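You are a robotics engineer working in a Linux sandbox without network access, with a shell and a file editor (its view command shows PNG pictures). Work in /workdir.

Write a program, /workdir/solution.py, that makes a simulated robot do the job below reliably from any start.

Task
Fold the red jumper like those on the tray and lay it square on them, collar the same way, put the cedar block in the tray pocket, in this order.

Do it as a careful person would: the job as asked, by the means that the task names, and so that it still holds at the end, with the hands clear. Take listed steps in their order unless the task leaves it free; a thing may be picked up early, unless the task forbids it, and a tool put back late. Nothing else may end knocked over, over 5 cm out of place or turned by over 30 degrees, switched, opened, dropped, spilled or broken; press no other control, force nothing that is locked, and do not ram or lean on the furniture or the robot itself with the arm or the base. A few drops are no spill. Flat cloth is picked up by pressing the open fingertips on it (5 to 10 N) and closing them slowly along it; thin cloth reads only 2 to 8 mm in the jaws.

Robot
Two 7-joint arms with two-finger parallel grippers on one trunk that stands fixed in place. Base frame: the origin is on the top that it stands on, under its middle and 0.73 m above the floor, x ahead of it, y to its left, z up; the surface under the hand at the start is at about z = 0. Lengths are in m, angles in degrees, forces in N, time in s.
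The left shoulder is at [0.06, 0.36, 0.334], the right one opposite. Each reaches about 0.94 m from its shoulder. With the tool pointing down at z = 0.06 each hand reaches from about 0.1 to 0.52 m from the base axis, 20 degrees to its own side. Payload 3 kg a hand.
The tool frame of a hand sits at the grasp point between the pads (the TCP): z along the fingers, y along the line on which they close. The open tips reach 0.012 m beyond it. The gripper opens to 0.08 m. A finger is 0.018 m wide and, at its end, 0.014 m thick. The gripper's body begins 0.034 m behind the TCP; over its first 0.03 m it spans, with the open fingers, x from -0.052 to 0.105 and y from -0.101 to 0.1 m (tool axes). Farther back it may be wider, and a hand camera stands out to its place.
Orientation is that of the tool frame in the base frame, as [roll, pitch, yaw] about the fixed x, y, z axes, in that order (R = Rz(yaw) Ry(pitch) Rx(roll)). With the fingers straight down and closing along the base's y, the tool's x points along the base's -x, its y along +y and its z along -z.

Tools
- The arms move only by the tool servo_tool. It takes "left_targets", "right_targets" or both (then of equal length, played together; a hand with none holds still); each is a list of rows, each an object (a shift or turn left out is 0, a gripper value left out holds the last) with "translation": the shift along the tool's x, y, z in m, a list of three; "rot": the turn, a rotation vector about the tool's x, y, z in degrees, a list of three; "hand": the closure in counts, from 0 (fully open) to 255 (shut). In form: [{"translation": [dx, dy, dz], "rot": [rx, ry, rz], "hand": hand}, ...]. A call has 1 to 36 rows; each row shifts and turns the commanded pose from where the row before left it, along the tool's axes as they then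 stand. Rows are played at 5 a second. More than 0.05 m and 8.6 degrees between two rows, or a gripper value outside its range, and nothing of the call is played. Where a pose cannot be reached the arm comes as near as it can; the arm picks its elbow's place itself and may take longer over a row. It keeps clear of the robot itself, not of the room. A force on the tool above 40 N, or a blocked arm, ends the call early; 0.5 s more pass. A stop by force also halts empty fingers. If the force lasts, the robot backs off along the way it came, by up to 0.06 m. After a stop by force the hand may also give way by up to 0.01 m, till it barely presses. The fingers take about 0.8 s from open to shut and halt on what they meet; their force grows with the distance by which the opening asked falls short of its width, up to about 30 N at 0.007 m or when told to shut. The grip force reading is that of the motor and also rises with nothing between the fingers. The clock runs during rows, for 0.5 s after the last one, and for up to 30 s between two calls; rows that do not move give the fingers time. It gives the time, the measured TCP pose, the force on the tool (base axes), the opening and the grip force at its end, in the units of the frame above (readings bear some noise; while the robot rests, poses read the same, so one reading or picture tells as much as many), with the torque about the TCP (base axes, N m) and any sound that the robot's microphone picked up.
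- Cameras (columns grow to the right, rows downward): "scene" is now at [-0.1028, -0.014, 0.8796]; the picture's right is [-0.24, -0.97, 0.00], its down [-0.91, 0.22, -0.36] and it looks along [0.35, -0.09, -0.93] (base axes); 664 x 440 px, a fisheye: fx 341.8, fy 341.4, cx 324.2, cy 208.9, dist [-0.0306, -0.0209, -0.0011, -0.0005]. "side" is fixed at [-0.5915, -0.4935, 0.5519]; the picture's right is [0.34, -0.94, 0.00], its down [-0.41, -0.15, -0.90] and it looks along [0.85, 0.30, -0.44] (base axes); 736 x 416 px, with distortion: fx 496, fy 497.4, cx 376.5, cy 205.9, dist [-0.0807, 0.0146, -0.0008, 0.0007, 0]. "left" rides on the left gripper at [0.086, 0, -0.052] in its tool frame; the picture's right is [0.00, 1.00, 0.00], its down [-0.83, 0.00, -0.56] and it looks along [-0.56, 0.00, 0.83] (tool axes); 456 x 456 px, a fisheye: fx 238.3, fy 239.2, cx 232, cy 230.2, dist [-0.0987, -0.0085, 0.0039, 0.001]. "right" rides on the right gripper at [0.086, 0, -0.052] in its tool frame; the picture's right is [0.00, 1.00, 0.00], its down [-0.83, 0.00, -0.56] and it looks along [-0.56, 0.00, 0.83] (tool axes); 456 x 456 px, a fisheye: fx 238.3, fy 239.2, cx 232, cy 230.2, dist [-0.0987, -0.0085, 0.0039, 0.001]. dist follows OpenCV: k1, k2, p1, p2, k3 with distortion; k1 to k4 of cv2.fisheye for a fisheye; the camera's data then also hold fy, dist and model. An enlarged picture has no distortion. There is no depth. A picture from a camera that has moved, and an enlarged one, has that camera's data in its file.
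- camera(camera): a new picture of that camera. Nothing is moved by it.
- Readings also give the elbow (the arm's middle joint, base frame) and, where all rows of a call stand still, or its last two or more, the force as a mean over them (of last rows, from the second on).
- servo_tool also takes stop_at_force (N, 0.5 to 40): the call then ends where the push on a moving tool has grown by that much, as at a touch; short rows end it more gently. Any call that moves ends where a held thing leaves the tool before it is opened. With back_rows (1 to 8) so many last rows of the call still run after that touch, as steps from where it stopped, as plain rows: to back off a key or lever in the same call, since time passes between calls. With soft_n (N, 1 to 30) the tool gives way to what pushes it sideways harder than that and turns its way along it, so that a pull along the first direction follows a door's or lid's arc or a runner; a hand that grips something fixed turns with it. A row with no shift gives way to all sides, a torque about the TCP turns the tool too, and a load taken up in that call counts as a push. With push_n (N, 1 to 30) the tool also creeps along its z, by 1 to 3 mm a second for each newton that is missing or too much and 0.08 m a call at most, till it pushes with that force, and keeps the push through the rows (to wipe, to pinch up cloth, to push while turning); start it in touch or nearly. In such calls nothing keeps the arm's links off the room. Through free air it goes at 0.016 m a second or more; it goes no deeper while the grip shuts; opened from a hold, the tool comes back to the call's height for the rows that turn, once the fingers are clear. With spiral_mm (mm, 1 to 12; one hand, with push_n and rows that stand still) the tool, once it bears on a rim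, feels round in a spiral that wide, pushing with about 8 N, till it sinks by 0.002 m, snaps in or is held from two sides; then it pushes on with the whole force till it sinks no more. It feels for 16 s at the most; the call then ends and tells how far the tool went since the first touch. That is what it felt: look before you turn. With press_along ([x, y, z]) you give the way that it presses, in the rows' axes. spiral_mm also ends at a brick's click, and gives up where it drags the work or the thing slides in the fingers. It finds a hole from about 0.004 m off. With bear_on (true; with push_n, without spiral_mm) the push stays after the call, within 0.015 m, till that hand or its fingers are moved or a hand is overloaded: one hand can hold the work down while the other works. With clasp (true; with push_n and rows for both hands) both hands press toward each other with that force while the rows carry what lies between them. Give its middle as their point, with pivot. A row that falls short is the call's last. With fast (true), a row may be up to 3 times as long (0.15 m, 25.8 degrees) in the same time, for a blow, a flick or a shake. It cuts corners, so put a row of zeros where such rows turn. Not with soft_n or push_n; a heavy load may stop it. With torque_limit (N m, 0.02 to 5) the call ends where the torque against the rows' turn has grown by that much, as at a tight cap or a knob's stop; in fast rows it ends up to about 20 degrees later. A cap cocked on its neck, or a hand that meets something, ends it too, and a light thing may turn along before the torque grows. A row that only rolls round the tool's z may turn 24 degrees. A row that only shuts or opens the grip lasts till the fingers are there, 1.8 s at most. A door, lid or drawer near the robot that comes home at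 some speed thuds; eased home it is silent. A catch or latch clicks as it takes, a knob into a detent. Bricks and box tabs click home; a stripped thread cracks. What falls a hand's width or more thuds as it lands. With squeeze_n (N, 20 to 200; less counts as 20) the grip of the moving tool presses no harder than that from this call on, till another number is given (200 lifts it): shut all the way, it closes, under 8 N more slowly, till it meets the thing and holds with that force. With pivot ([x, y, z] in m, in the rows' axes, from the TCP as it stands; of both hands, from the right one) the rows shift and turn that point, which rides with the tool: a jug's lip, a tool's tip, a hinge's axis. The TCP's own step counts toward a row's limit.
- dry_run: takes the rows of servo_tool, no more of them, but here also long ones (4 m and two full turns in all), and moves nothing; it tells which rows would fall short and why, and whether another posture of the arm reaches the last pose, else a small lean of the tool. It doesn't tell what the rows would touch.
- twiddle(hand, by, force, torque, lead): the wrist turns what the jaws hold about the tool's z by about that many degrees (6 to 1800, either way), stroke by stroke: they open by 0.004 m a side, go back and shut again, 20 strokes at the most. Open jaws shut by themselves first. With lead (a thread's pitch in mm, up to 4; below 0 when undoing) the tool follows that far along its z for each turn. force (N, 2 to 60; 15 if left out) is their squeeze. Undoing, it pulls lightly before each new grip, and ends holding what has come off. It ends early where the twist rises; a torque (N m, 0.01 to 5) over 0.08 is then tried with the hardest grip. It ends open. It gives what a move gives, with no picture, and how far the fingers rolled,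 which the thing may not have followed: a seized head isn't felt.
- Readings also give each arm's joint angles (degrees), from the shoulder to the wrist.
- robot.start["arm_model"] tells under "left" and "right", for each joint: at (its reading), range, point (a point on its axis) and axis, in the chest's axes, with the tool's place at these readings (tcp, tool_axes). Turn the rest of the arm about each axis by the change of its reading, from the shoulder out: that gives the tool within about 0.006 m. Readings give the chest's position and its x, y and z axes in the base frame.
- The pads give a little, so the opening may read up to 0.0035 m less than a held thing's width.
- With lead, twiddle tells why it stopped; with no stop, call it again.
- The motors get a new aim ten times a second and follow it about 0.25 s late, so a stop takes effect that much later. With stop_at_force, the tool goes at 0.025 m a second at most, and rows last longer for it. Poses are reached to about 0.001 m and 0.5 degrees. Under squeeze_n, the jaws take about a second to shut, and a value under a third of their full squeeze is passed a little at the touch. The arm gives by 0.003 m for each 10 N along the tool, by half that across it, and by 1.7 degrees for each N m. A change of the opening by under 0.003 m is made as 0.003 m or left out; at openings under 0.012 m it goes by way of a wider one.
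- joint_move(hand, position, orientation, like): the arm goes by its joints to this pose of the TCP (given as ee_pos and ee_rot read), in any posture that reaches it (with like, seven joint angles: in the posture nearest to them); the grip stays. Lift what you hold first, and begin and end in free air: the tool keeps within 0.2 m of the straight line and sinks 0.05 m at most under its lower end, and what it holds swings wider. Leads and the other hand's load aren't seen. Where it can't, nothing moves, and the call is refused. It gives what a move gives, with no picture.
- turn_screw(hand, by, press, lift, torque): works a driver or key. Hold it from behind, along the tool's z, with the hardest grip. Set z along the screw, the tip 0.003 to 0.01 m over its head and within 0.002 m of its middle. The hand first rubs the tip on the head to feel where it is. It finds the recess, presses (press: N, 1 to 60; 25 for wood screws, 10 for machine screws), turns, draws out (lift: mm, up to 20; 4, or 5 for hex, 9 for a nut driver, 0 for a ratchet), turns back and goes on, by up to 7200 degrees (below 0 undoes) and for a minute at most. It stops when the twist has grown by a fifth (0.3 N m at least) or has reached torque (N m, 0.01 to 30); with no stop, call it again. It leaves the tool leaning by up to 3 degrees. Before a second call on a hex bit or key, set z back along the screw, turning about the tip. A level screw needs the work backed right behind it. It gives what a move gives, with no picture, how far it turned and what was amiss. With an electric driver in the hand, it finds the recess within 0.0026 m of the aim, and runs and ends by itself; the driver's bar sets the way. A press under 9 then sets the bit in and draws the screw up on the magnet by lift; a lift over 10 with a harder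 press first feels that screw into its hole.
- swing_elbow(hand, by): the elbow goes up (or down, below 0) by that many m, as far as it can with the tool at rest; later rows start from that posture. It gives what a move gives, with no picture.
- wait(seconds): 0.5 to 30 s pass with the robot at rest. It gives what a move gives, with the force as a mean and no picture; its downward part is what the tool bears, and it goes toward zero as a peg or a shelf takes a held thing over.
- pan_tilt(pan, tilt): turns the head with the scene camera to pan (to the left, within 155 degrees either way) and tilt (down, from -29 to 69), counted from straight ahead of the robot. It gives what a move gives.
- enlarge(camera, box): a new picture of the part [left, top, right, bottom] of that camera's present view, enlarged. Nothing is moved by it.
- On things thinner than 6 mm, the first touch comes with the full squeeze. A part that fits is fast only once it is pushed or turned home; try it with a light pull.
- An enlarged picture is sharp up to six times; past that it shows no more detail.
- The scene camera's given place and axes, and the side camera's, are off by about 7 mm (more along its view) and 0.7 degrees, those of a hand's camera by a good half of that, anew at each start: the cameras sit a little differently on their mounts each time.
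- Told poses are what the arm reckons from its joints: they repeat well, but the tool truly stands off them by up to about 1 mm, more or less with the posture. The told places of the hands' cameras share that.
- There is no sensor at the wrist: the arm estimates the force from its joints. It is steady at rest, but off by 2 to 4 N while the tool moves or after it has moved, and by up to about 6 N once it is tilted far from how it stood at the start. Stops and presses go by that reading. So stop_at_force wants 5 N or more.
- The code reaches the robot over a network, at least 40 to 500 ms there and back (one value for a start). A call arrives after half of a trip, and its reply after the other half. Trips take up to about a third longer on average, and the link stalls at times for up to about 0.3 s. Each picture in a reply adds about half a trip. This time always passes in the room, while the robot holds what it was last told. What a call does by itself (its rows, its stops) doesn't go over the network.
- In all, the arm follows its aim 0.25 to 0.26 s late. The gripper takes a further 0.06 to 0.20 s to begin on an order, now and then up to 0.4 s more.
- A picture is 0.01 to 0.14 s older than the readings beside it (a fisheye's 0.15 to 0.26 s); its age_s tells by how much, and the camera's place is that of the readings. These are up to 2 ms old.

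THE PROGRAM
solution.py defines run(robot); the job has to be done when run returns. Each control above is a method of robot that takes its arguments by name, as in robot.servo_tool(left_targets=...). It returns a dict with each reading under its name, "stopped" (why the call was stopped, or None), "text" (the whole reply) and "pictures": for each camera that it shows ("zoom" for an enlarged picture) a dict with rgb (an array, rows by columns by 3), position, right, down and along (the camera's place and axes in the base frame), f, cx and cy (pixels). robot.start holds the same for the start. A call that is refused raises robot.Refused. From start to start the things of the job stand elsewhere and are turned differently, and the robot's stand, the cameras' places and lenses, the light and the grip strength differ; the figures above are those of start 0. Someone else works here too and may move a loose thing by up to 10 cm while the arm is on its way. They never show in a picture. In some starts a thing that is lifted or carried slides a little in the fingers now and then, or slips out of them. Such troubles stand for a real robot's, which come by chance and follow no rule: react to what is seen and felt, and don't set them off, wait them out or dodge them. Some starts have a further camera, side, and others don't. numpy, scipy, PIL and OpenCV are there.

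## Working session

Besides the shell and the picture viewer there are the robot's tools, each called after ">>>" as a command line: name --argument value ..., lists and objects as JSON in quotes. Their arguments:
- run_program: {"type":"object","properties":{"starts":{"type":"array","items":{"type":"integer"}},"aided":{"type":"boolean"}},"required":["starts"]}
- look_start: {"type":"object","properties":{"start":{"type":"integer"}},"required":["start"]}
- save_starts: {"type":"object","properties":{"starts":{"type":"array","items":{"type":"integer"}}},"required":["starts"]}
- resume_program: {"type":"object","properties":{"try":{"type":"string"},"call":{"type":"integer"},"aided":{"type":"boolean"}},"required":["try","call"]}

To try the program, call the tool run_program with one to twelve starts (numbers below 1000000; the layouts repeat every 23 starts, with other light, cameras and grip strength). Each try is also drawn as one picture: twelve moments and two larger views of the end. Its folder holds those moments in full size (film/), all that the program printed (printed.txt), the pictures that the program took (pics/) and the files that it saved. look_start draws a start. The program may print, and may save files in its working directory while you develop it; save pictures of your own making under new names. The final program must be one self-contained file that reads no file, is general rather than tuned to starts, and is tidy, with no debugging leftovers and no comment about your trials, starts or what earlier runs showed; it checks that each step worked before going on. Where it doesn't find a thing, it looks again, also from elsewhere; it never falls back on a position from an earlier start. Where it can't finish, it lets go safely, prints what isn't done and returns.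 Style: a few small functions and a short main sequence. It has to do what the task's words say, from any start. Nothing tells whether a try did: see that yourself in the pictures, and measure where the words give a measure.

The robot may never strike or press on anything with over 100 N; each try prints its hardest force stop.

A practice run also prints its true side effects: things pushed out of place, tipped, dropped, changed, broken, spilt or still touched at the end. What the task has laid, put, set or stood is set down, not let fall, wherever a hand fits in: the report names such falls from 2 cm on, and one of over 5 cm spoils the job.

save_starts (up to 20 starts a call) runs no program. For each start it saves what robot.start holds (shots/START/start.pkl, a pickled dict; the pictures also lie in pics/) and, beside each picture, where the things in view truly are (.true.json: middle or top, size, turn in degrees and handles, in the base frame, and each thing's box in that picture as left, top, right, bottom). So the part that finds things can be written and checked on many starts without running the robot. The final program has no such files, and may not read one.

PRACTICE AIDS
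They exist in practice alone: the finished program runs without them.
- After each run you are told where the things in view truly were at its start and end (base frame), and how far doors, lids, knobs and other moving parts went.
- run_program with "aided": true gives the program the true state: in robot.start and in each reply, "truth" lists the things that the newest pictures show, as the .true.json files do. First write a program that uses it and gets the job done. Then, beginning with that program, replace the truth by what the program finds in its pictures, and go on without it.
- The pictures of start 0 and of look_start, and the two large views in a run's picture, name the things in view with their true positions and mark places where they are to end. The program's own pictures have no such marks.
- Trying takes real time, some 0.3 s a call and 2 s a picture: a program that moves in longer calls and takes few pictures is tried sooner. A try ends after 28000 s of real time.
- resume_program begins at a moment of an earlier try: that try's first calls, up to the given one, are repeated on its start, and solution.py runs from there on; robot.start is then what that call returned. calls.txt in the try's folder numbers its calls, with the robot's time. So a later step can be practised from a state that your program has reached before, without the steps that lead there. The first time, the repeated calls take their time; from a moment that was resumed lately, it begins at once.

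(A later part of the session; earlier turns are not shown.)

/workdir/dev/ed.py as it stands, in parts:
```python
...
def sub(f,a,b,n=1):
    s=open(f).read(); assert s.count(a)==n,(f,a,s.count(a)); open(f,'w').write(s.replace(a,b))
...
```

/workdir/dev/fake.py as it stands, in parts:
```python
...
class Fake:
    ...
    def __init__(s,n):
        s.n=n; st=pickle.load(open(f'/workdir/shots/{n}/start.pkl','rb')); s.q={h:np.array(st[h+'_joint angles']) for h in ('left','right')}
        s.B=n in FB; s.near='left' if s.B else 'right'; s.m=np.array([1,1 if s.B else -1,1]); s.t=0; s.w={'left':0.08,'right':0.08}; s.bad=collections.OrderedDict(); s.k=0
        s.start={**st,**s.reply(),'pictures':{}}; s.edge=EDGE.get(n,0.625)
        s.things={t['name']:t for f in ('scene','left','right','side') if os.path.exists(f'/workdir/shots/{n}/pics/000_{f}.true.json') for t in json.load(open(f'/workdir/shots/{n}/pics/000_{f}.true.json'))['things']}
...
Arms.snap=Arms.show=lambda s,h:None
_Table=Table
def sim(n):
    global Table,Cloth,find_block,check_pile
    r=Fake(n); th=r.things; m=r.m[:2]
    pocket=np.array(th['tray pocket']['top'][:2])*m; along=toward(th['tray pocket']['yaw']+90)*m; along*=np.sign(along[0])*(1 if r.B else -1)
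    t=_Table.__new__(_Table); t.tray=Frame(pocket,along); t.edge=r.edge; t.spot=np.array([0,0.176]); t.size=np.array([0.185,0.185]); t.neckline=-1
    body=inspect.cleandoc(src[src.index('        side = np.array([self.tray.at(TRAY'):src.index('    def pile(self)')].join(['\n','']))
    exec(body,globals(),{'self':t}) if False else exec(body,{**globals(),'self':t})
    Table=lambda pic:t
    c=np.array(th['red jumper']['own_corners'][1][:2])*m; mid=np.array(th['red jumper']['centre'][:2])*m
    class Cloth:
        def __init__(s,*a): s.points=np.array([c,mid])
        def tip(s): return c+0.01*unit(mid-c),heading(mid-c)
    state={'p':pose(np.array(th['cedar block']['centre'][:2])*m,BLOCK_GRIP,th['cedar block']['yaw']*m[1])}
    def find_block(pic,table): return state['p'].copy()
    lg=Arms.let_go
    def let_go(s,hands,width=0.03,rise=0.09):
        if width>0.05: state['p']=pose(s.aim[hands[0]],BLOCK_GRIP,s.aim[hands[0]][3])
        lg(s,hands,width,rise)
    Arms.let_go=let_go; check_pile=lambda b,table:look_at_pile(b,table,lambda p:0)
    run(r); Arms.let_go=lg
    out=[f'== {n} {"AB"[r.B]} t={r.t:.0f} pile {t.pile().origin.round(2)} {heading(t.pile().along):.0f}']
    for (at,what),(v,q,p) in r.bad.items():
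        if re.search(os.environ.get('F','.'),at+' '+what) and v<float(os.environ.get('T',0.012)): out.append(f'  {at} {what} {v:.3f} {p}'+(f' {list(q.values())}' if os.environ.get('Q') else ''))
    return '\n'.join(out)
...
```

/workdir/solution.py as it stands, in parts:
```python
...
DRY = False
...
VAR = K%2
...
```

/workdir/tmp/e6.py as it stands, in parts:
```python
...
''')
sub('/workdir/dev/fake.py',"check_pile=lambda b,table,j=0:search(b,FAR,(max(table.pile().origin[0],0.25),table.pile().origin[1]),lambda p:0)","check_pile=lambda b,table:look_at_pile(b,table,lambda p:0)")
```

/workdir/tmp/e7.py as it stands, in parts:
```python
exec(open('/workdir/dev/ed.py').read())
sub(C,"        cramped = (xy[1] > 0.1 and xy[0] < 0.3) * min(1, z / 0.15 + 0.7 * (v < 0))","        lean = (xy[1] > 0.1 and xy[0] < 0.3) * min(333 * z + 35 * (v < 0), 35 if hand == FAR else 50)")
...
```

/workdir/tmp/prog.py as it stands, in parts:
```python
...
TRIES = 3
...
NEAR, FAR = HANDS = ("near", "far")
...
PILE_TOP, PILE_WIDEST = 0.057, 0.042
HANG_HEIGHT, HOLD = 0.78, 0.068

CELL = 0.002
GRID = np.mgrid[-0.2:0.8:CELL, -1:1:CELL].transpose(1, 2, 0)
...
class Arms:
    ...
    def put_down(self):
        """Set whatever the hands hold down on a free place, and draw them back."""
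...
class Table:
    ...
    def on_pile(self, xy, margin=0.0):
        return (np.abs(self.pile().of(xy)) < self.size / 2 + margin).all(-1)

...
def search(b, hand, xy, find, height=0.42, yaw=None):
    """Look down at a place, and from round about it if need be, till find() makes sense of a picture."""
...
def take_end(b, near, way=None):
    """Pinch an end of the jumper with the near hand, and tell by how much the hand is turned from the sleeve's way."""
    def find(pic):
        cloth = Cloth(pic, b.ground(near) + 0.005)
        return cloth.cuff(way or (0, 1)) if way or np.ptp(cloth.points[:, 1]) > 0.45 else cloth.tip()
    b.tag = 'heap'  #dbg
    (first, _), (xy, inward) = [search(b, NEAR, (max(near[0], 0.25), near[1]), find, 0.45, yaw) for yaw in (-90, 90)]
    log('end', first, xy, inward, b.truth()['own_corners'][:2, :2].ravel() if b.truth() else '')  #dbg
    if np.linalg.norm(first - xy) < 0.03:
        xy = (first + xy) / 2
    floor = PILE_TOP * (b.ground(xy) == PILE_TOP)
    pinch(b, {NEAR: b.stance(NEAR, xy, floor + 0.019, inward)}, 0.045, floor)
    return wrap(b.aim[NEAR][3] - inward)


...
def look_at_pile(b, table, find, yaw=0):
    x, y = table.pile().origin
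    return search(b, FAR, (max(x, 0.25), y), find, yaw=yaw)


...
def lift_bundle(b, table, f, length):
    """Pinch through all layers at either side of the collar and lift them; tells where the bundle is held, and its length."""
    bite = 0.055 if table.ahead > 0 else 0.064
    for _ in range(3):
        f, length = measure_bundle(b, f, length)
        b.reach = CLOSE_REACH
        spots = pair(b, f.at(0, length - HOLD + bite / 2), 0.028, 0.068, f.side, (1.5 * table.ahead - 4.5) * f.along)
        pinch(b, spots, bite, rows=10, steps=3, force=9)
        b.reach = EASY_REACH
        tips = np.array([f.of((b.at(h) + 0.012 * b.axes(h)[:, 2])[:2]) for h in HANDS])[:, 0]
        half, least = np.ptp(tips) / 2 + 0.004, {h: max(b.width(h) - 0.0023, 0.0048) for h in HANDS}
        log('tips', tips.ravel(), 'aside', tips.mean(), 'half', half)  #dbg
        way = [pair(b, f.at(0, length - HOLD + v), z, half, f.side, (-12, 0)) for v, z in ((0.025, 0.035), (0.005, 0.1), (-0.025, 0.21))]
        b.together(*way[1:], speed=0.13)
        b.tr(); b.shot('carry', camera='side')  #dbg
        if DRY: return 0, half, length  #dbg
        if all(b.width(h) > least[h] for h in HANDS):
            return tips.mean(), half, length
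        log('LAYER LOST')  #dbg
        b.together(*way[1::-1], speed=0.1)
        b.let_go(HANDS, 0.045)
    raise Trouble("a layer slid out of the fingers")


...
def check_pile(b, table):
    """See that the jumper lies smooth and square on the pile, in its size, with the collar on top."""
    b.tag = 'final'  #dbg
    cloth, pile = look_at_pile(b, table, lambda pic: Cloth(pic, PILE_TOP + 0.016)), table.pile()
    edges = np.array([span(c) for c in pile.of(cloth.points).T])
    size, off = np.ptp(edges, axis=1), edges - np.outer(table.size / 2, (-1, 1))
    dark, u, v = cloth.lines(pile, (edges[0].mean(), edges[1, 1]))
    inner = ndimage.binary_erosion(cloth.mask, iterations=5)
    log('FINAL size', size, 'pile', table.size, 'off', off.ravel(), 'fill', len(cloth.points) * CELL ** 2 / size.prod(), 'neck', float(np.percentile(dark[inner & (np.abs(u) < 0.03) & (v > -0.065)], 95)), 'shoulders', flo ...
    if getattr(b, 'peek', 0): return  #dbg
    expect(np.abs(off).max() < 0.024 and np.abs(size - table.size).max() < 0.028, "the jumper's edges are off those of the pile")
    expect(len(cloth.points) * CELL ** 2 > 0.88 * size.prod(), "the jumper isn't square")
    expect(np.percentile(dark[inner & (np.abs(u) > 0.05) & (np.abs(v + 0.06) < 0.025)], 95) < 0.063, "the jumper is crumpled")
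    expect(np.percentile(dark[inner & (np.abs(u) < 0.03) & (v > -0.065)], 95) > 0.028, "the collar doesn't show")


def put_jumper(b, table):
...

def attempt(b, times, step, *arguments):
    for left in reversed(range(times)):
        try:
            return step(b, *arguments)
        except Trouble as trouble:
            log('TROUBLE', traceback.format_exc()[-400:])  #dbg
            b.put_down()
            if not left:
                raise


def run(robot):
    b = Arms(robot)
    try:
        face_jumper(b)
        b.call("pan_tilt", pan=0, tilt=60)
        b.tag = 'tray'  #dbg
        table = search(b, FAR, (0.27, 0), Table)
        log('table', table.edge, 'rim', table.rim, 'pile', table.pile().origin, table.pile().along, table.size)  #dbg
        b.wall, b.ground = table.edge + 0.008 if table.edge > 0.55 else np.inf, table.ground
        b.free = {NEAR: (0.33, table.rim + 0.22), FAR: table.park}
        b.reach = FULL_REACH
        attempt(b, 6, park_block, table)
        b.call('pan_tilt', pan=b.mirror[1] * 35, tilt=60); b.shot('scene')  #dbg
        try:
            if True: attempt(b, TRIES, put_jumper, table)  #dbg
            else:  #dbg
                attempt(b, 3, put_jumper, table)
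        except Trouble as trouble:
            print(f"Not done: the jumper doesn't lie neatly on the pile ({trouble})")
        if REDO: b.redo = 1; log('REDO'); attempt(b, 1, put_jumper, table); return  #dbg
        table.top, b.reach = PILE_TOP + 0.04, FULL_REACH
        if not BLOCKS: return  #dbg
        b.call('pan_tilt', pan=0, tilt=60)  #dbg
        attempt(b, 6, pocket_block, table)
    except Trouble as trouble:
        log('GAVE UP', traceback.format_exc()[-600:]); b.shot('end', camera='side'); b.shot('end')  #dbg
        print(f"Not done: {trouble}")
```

```bash
cd /workdir; cat > /tmp/e2.py <<'EOF'
exec(open('/workdir/dev/ed.py').read())
sub(C,"""    (first, _), (xy, inward) = [search(b, NEAR, (max(near[0], 0.25), near[1]), find, 0.45, yaw) for yaw in (-90, 90)]
""","""    yaws = (-90, 90) if near[1] > 0.3 else (-180, 0)
    (first, _), (xy, inward) = [search(b, NEAR, (max(near[0], 0.25), near[1]), find, 0.45, yaw) for yaw in yaws]
""")
sub(C,"""def attempt(b, times, step, *arguments):
    for left in reversed(range(times)):
        try:
            return step(b, *arguments)
""","""def attempt(b, step, table):
    \"\"\"Do a step; after a mishap let go safely and begin it anew, as long as patience lasts.\"\"\"
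    begun = b.now["time"]
    for left in reversed(range(6)):
        if step is put_jumper: left = min(left, TRIES - 6 + left)  #dbg
        try:
            return step(b, table)
""")
sub(C,"""            b.put_down()
            if not left:
                raise
""","""            b.put_down()
            if not left or b.now["time"] - begun > PATIENCE:
                raise
            print(f"Trying again: {trouble}")
""")
sub(C,"attempt(b, 6, park_block, table)","attempt(b, park_block, table)")
sub(C,"attempt(b, 6, pocket_block, table)","attempt(b, pocket_block, table)")
sub(C,"""            if True: attempt(b, TRIES, put_jumper, table)  #dbg
            else:  #dbg
              \\attempt(b, 3, put_jumper, table)
""","""            attempt(b, put_jumper, table)
""")
sub(C,"attempt(b, 1, put_jumper, table); return","put_jumper(b, table); return")
sub(C,"> 0.028, \"the collar doesn't show\"","> 0.024, \"the collar doesn't show\"")
sub(A,"HANG_HEIGHT, HOLD = 0.78, 0.068","HANG_HEIGHT, HOLD = 0.78, 0.068\nPATIENCE = 550")
EOF
python3 /tmp/e2.py; cat fin/make.py; python3 - <<'EOF'
s=open('/workdir/dev/fake.py').read()
if 'REDOING' not in s:
    s=s.replace("""        def __init__(s,*a): s.points=np.array([c,mid])
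""","""        def __init__(s,*a): s.points=np.array([c,mid]) if not state.get('REDOING') else GRID[t.on_pile(GRID)]
        cuff=_Cloth.cuff
""").replace("_Table=Table","_Table=Table; _Cloth=Cloth").replace("check_pile=lambda b,table:look_at_pile(b,table,lambda p:0)","check_pile=lambda b,table:look_at_pile(b,table,lambda p:state.update(REDOING=1))")
    open('/workdir/dev/fake.py','w').write(s)
EOF
export OMP_NUM_THREADS=1; python3 fin/make.py tmp DRY=True REDO=True; python3 dev/fake.py all > tmp/f.txt 2>&1; python3 dev/fs.py | cut -c1-230 | grep -vE "^(lay_on_pile|fold_sleeve|park_block|face_j)"
```

```text
# make.py [final] [NAME=VALUE ...]: lines ending in #dbg are dropped for the final; a line whose indent ends in "  \" belongs to a #dbg branch above it
import sys,re
src=''.join(open(f'/workdir/fin/{n}.py').read() for n in ('a_arms','b_see','c_job'))
final='final' in sys.argv
out=[]
for l in src.split('\n'):
    m=re.match(r'^( *)  \\(.*)$',l)
    if l.rstrip().endswith('#dbg') and final: continue
    if m: l=m.group(1)+('' if final else '    ')+m.group(2)
    out.append(l)
src='\n'.join(out)
if not final:
    flags=dict(DRY='False',BLOCKS='True',VAR='K%2',REDO='False',TRIES='3',PEEK='False'); flags.update(a.split('=',1) for a in sys.argv[1:] if '=' in a)
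    src=src.replace("K = START // 23  #dbg","K = START // 23  #dbg\n"+'\n'.join(f'{k} = {v}' for k,v in flags.items()))
compile(src,'solution.py','exec')
open('/workdir/tmp/prog.py' if 'tmp' in sys.argv else '/workdir/solution.py','w').write(src)
print(len(out),'lines')
1031 lines
take_end:622/pinch:577 SWING near 0.0 [[0.22, 0.64, 0.02], [0.28, -0.66, 0.3]] | 10A
take_both_cuffs:660/trail:646 SWING near 0.0 [[0.44, 0.73, 0.42], [0.28, -0.66, 0.3]] | 0A 10A 11A 12B 13A 14A 15B 16A 17B 18A 19B 1A 20A 21A 22A 2B 3B 4A 5A 6B 7A 8B 9A
take_both_cuffs:660/trail:646 near backwall -0.001 [[0.35, 0.61, 0.42], [0.28, -0.66, 0.3]] | 8B 6B 17B
lay_out:709/spread:683 SWING near 0.0 [[0.23, 0.7, 0.34], [0.23, 0.06, 0.34]] | 18A 1A
level_hem:737 arms sh-hub 0.005 [[0.49, 0.73, 0.12], [0.31, 0.29, 0.12]] | 16A
level_hem:738/pinch:575 arms sh-hub 0.008 [[0.43, 0.73, 0.2], [0.3, 0.28, 0.11]] | 16A
lift_bundle:828 arms hub-hub 0.011 [[0.29, 0.27, 0.06], [0.29, 0.13, 0.06]] | 8B
```

```bash
cd /workdir; cat > /tmp/e3.py <<'EOF'
exec(open('/workdir/dev/ed.py').read())
sub(C,"""        if DRY: return 0, half, length  #dbg
""","""        if DRY: return 0, half, length  #dbg
        if VAR and not _: least[NEAR] = 1  #dbg
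""")
EOF
python3 /tmp/e3.py; python3 fin/make.py TRIES=1 PEEK=False "REDO=START in (230,236,251)" "VAR=START in (246,249)"; cp -r fin fin_036; python3 -m pyflakes solution.py 2>/dev/null | head; python3 dev/t10.py 035 2>&1 | tail -5
```

```text
1032 lines
035_start215/019_block.pkl MISS [0.34 0.06 0.01] cam [0.27 0.   0.13]
035_start215/154_block.pkl MISS [ 0.36 -0.35  0.01] cam [ 0.42 -0.29  0.13]
035_start226/166_blockview.pkl err [-0.013 -0.006] 1
64 block pictures
```

>>> run_program --starts '[230,236,238,239,240,241,246,248,249,250,251,261]' --aided true

```text
start 230: the program ran to its end; ended at 547 s after 242 calls; force stops 0; side effects: none; picture: runs/036_start230/film.png
truly, at the start (base frame, m): red jumper middle [0.144, -0.689, 0.023], its own corners (two of the hem, then the upper outer ends) [[0.121, -0.622, 0.003], [0.22, -0.787, 0.003], [0.138, -0.76, 0.035], [0.118, -0.665, 0.001]], the middle of its top edge [0.207, -0.698, 0.004], 19% lying open; cedar block middle [0.006, -0.122, 0.011], turned 39.0 degrees; tray pocket top [0.372, -0.019, 0.006], turned -111.0 degrees; knitwear tray middle [0.259, 0.025, 0.015], turned -111.0 degrees; folded grey jumper middle [0.203, 0.041, 0.044], turned -110.0 degrees
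truly, at the end (base frame, m): red jumper middle [0.447, -0.388, 0.006], its own corners (two of the hem, then the upper outer ends) [[0.479, -0.002, 0.008], [0.483, -0.76, 0.015], [0.4, -0.547, 0.001], [0.404, -0.224, 0.001]], the middle of its top edge [0.357, -0.385, 0.002], 63% lying open; cedar block middle [0.38, 0.224, 0.011], turned 35.0 degrees; tray pocket top [0.372, -0.018, 0.006], turned -111.0 degrees

start 236: the program ran to its end; ended at 603 s after 247 calls; force stops 0; side effects: none; picture: runs/036_start236/film.png
truly, at the start (base frame, m): red jumper middle [0.278, 0.681, 0.023], its own corners (two of the hem, then the upper outer ends) [[0.302, 0.615, 0.003], [0.199, 0.777, 0.003], [0.282, 0.752, 0.035], [0.304, 0.658, 0.001]], the middle of its top edge [0.215, 0.688, 0.004], 19% lying open; cedar block middle [0.404, 0.185, 0.011], turned 87.0 degrees; tray pocket top [0.151, -0.033, 0.006], turned 86.0 degrees; folded grey jumper middle [0.33, -0.039, 0.044], turned 88.0 degrees; folded cream jumper middle [0.321, -0.046, 0.019], turned 85.0 degrees
truly, at the end (base frame, m): red jumper middle [0.311, 0.274, 0.015], its own corners (two of the hem, then the upper outer ends) [[0.319, -0.062, 0.06], [0.256, 0.648, 0.012], [0.362, 0.427, 0.001], [0.344, 0.105, 0.001]], the middle of its top edge [0.398, 0.265, 0.002], 63% lying open; cedar block middle [0.373, -0.287, 0.011], turned 153.0 degrees; tray pocket top [0.151, -0.033, 0.006], turned 86.0 degrees; folded grey jumper middle [0.33, -0.039, 0.044], turned 87.0 degrees; folded cream jumper middle [0.321, -0.047, 0.019], turned 85.0 degrees; knitwear tray middle [0.272, -0.041, 0.015], turned 86.0 degrees

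start 238: the program ran to its end; ended at 274 s after 136 calls; force stops 1, the hardest at 40 N; side effects: none; picture: runs/036_start238/film.png
truly, at the start (base frame, m): red jumper middle [0.258, 0.582, 0.023], its own corners (two of the hem, then the upper outer ends) [[0.291, 0.521, 0.003], [0.166, 0.667, 0.003], [0.252, 0.654, 0.035], [0.287, 0.564, 0.001]], the middle of its top edge [0.194, 0.581, 0.004], 19% lying open; cedar block middle [0.339, 0.055, 0.011], turned 35.0 degrees; tray pocket top [0.112, -0.125, 0.006], turned 88.0 degrees; folded grey jumper middle [0.291, -0.126, 0.044], turned 89.0 degrees; folded cream jumper middle [0.284, -0.133, 0.019], turned 87.0 degrees; knitwear tray middle [0.233, -0.129, 0.015], turned 88.0 degrees
truly, at the end (base frame, m): red jumper middle [0.229, 0.186, 0.015], its own corners (two of the hem, then the upper outer ends) [[0.28, 0.256, 0.016], [0.271, 0.089, 0.02], [0.293, 0.259, 0.026], [0.275, 0.062, 0.018]], the middle of its top edge [0.326, 0.2, 0.002], 28% lying open; cedar block middle [0.112, -0.124, 0.017], turned 89.0 degrees; tray pocket top [0.112, -0.125, 0.006], turned 88.0 degrees; folded grey jumper middle [0.292, -0.126, 0.044], turned 89.0 degrees; folded cream jumper middle [0.284, -0.133, 0.019], turned 87.0 degrees; knitwear tray middle [0.233, -0.129, 0.015], turned 88.0 degrees
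Not done: the jumper doesn't lie neatly on the pile (the folded jumper hasn't the pile's size)

start 239: the program ran to its end; ended at 394 s after 177 calls; force stops 1, the hardest at 40 N; side effects: none; picture: runs/036_start239/film.png
truly, at the start (base frame, m): red jumper middle [0.181, -0.647, 0.023], its own corners (two of the hem, then the upper outer ends) [[0.169, -0.578, 0.003], [0.24, -0.756, 0.003], [0.163, -0.717, 0.035], [0.159, -0.62, 0.001]], the middle of its top edge [0.241, -0.666, 0.004], 19% lying open; cedar block middle [0.031, -0.15, 0.011], turned 177.0 degrees; tray pocket top [0.35, 0.006, 0.006], turned -91.0 degrees; knitwear tray middle [0.229, 0.007, 0.015], turned -91.0 degrees
truly, at the end (base frame, m): red jumper middle [0.167, 0.003, 0.07], its own corners (two of the hem, then the upper outer ends) [[0.238, -0.063, 0.059], [0.268, 0.061, 0.067], [0.211, -0.077, 0.058], [0.217, 0.027, 0.067]], the middle of its top edge [0.255, -0.001, 0.061], 23% lying open; cedar block middle [0.358, 0.007, 0.017], turned -91.0 degrees; tray pocket top [0.35, 0.006, 0.006], turned -91.0 degrees; folded grey jumper middle [0.171, 0.002, 0.044], turned -89.0 degrees; knitwear tray middle [0.229, 0.007, 0.015], turned -91.0 degrees; folded cream jumper middle [0.177, 0.01, 0.019], turned -92.0 degrees

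start 240: the program ran to its end; ended at 393 s after 174 calls; force stops 1, the hardest at 40 N; side effects: none; picture: runs/036_start240/film.png
truly, at the start (base frame, m): red jumper middle [0.112, -0.597, 0.023], its own corners (two of the hem, then the upper outer ends) [[0.058, -0.552, 0.003], [0.228, -0.642, 0.003], [0.143, -0.661, 0.035], [0.078, -0.59, 0.001]], the middle of its top edge [0.17, -0.572, 0.004], 19% lying open; cedar block middle [0.033, -0.135, 0.011], turned 132.0 degrees; tray pocket top [0.365, 0.146, 0.006], turned -64.0 degrees; knitwear tray middle [0.256, 0.092, 0.015], turned -64.0 degrees; folded grey jumper middle [0.206, 0.062, 0.044], turned -63.0 degrees
truly, at the end (base frame, m): red jumper middle [0.205, 0.068, 0.071], its own corners (two of the hem, then the upper outer ends) [[0.299, 0.083, 0.058], [0.259, 0.151, 0.067], [0.29, 0.044, 0.058], [0.209, 0.133, 0.067]], the middle of its top edge [0.279, 0.104, 0.065], 24% lying open; cedar block middle [0.363, 0.148, 0.017], turned 116.0 degrees; tray pocket top [0.365, 0.146, 0.006], turned -64.0 degrees; folded grey jumper middle [0.206, 0.062, 0.044], turned -63.0 degrees; knitwear tray middle [0.256, 0.092, 0.015], turned -64.0 degrees; folded cream jumper middle [0.205, 0.08, 0.019], turned -65.0 degrees

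start 241: the program ran to its end; ended at 352 s after 179 calls; force stops 2, the hardest at 40 N; side effects: none; picture: runs/036_start241/film.png
truly, at the start (base frame, m): red jumper middle [0.148, -0.609, 0.023], its own corners (two of the hem, then the upper outer ends) [[0.133, -0.541, 0.003], [0.214, -0.715, 0.003], [0.135, -0.679, 0.035], [0.125, -0.583, 0.001]], the middle of its top edge [0.21, -0.625, 0.004], 18% lying open; cedar block middle [0.017, -0.133, 0.011], turned -87.0 degrees; tray pocket top [0.378, 0.045, 0.006], turned -110.0 degrees; knitwear tray middle [0.263, 0.086, 0.015], turned -110.0 degrees; folded grey jumper middle [0.207, 0.1, 0.044], turned -108.0 degrees
truly, at the end (base frame, m): red jumper middle [0.212, 0.098, 0.069], its own corners (two of the hem, then the upper outer ends) [[0.252, -0.003, 0.068], [0.315, 0.136, 0.067], [0.247, 0.014, 0.058], [0.275, 0.129, 0.064]], the middle of its top edge [0.287, 0.073, 0.064], 24% lying open; cedar block middle [0.369, 0.047, 0.017], turned 72.0 degrees; tray pocket top [0.375, 0.046, 0.006], turned -110.0 degrees; folded grey jumper middle [0.205, 0.101, 0.044], turned -108.0 degrees; knitwear tray middle [0.261, 0.087, 0.015], turned -110.0 degrees; folded cream jumper middle [0.209, 0.106, 0.019], turned -111.0 degrees

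start 246: the program ran to its end; ended at 379 s after 178 calls; force stops 0; side effects: none; picture: runs/036_start246/film.png
truly, at the start (base frame, m): red jumper middle [0.064, -0.64, 0.023], its own corners (two of the hem, then the upper outer ends) [[0.052, -0.571, 0.003], [0.123, -0.749, 0.003], [0.046, -0.71, 0.035], [0.042, -0.613, 0.001]], the middle of its top edge [0.124, -0.659, 0.004], 18% lying open; cedar block middle [-0.004, -0.185, 0.011], turned 127.0 degrees; tray pocket top [0.388, -0.046, 0.006], turned -78.0 degrees; knitwear tray middle [0.269, -0.071, 0.015], turned -78.0 degrees; folded grey jumper middle [0.214, -0.089, 0.044], turned -77.0 degrees; folded cream jumper middle [0.215, -0.068, 0.019], turned -79.0 degrees
truly, at the end (base frame, m): red jumper middle [0.399, -0.388, 0.021], its own corners (two of the hem, then the upper outer ends) [[0.341, -0.436, 0.04], [0.379, -0.284, 0.014], [0.416, -0.484, 0.021], [0.368, -0.359, 0.053]], the middle of its top edge [0.322, -0.409, 0.011], 20% lying open; cedar block middle [0.391, -0.047, 0.017], turned -78.0 degrees; tray pocket top [0.388, -0.046, 0.006], turned -78.0 degrees; folded grey jumper middle [0.214, -0.088, 0.044], turned -76.0 degrees; knitwear tray middle [0.269, -0.071, 0.015], turned -78.0 degrees; folded cream jumper middle [0.215, -0.067, 0.019], turned -79.0 degrees
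Not done: the jumper doesn't lie neatly on the pile (too little of it is seen)

start 248: the program ran to its end; ended at 409 s after 187 calls; force stops 0; side effects: none; picture: runs/036_start248/film.png
truly, at the start (base frame, m): red jumper middle [0.098, -0.665, 0.023], its own corners (two of the hem, then the upper outer ends) [[0.056, -0.609, 0.003], [0.201, -0.735, 0.003], [0.114, -0.735, 0.035], [0.066, -0.651, 0.001]], the middle of its top edge [0.161, -0.654, 0.004], 19% lying open; cedar block middle [0.013, -0.188, 0.011], turned -63.0 degrees; tray pocket top [0.368, 0.154, 0.006], turned -69.0 degrees; knitwear tray middle [0.254, 0.111, 0.015], turned -69.0 degrees
truly, at the end (base frame, m): red jumper middle [0.207, 0.092, 0.071], its own corners (two of the hem, then the upper outer ends) [[0.307, 0.057, 0.063], [0.246, 0.194, 0.061], [0.28, 0.055, 0.058], [0.225, 0.155, 0.065]], the middle of its top edge [0.289, 0.122, 0.06], 24% lying open; cedar block middle [0.362, 0.155, 0.017], turned -67.0 degrees; tray pocket top [0.368, 0.154, 0.006], turned -69.0 degrees; folded grey jumper middle [0.202, 0.086, 0.044], turned -68.0 degrees; knitwear tray middle [0.254, 0.111, 0.015], turned -69.0 degrees; folded cream jumper middle [0.202, 0.105, 0.019], turned -71.0 degrees
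Trying again: stopped in row 10 (left hand): the held thing left the tool; the commanded pose is now the measured one

start 249: the program ran to its end; ended at 442 s after 204 calls; force stops 1, the hardest at 40 N; side effects: none; picture: runs/036_start249/film.png
truly, at the start (base frame, m): red jumper middle [0.216, 0.577, 0.023], its own corners (two of the hem, then the upper outer ends) [[0.257, 0.52, 0.003], [0.114, 0.649, 0.003], [0.201, 0.647, 0.035], [0.248, 0.563, 0.001]], the middle of its top edge [0.153, 0.567, 0.004], 19% lying open; cedar block middle [0.376, 0.154, 0.011], turned 99.0 degrees; tray pocket top [0.111, -0.036, 0.006], turned 87.0 degrees; folded grey jumper middle [0.29, -0.041, 0.044], turned 88.0 degrees; folded cream jumper middle [0.282, -0.048, 0.019], turned 85.0 degrees
truly, at the end (base frame, m): red jumper middle [0.326, 0.263, 0.017], its own corners (two of the hem, then the upper outer ends) [[0.377, 0.321, 0.026], [0.38, 0.198, 0.046], [0.372, 0.317, 0.044], [0.36, 0.223, 0.031]], the middle of its top edge [0.401, 0.27, 0.009], 21% lying open; cedar block middle [0.111, -0.077, 0.017], turned -93.0 degrees; tray pocket top [0.111, -0.036, 0.006], turned 87.0 degrees; folded grey jumper middle [0.29, -0.041, 0.044], turned 88.0 degrees; folded cream jumper middle [0.282, -0.048, 0.019], turned 85.0 degrees; knitwear tray middle [0.232, -0.043, 0.015], turned 87.0 degrees
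Trying again: the fingers landed on the block
Not done: the jumper doesn't lie neatly on the pile (the folded jumper hasn't the pile's size)
Trying again: stopped in row 5 (left hand): the held thing left the tool; the commanded pose is now the measured one
Trying again: stopped in row 5 (left hand): the held thing left the tool; the commanded pose is now the measured one

start 250: the program ran to its end; ended at 388 s after 176 calls; force stops 1, the hardest at 40 N; side effects: none; picture: runs/036_start250/film.png
truly, at the start (base frame, m): red jumper middle [0.176, -0.58, 0.023], its own corners (two of the hem, then the upper outer ends) [[0.139, -0.521, 0.003], [0.274, -0.658, 0.003], [0.187, -0.651, 0.035], [0.146, -0.563, 0.001]], the middle of its top edge [0.24, -0.575, 0.004], 19% lying open; cedar block middle [0.015, -0.164, 0.011], turned -42.0 degrees; tray pocket top [0.367, 0.058, 0.006], turned -105.0 degrees; knitwear tray middle [0.249, 0.088, 0.015], turned -105.0 degrees
truly, at the end (base frame, m): red jumper middle [0.19, 0.095, 0.07], its own corners (two of the hem, then the upper outer ends) [[0.258, 0.023, 0.058], [0.291, 0.152, 0.059], [0.184, 0.0, 0.053], [0.248, 0.118, 0.066]], the middle of its top edge [0.278, 0.075, 0.064], 24% lying open; cedar block middle [0.356, 0.058, 0.017], turned 75.0 degrees; tray pocket top [0.367, 0.058, 0.006], turned -105.0 degrees; folded grey jumper middle [0.192, 0.098, 0.044], turned -104.0 degrees; knitwear tray middle [0.249, 0.088, 0.015], turned -105.0 degrees; folded cream jumper middle [0.198, 0.104, 0.019], turned -106.0 degrees

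start 251: the program ran to its end; ended at 801 s after 341 calls; force stops 1, the hardest at 40 N; side effects: none; picture: runs/036_start251/film.png
truly, at the start (base frame, m): red jumper middle [0.085, -0.594, 0.023], its own corners (two of the hem, then the upper outer ends) [[0.048, -0.535, 0.003], [0.183, -0.672, 0.003], [0.096, -0.665, 0.035], [0.055, -0.577, 0.001]], the middle of its top edge [0.149, -0.589, 0.004], 19% lying open; cedar block middle [-0.004, -0.186, 0.011], turned -44.0 degrees; tray pocket top [0.377, 0.033, 0.006], turned -77.0 degrees; knitwear tray middle [0.259, 0.005, 0.015], turned -77.0 degrees; folded grey jumper middle [0.204, -0.013, 0.044], turned -76.0 degrees; folded cream jumper middle [0.205, 0.008, 0.019], turned -78.0 degrees
truly, at the end (base frame, m): red jumper middle [0.474, -0.407, 0.007], its own corners (two of the hem, then the upper outer ends) [[0.485, -0.028, 0.001], [0.511, -0.721, 0.001], [0.448, -0.568, 0.001], [0.442, -0.252, 0.001]], the middle of its top edge [0.394, -0.411, 0.002], 61% lying open; cedar block middle [0.373, 0.28, 0.011], turned 177.0 degrees; tray pocket top [0.377, 0.033, 0.006], turned -77.0 degrees; folded grey jumper middle [0.204, -0.013, 0.044], turned -76.0 degrees
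Hanging the jumper up again: no cuff was found
Hanging the jumper up again: its collar lay on top

start 261: the program ran to its end; ended at 420 s after 180 calls; force stops 0; side effects: none; picture: runs/036_start261/film.png
truly, at the start (base frame, m): red jumper middle [0.258, 0.582, 0.023], its own corners (two of the hem, then the upper outer ends) [[0.291, 0.521, 0.003], [0.166, 0.667, 0.003], [0.252, 0.654, 0.035], [0.287, 0.564, 0.001]], the middle of its top edge [0.194, 0.581, 0.004], 19% lying open; cedar block middle [0.339, 0.055, 0.011], turned 35.0 degrees; tray pocket top [0.112, -0.125, 0.006], turned 88.0 degrees; folded grey jumper middle [0.291, -0.126, 0.044], turned 89.0 degrees; folded cream jumper middle [0.284, -0.133, 0.019], turned 87.0 degrees
truly, at the end (base frame, m): red jumper middle [0.287, -0.125, 0.068], its own corners (two of the hem, then the upper outer ends) [[0.231, -0.06, 0.07], [0.211, -0.204, 0.071], [0.219, -0.054, 0.058], [0.249, -0.19, 0.064]], the middle of its top edge [0.213, -0.126, 0.068], 24% lying open; cedar block middle [0.113, -0.124, 0.017], turned 88.0 degrees; tray pocket top [0.112, -0.125, 0.006], turned 88.0 degrees; folded grey jumper middle [0.291, -0.126, 0.044], turned 89.0 degrees; folded cream jumper middle [0.284, -0.133, 0.019], turned 87.0 degrees; knitwear tray middle [0.233, -0.129, 0.015], turned 88.0 degrees
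Hanging the jumper up again: it didn't lie flat
```

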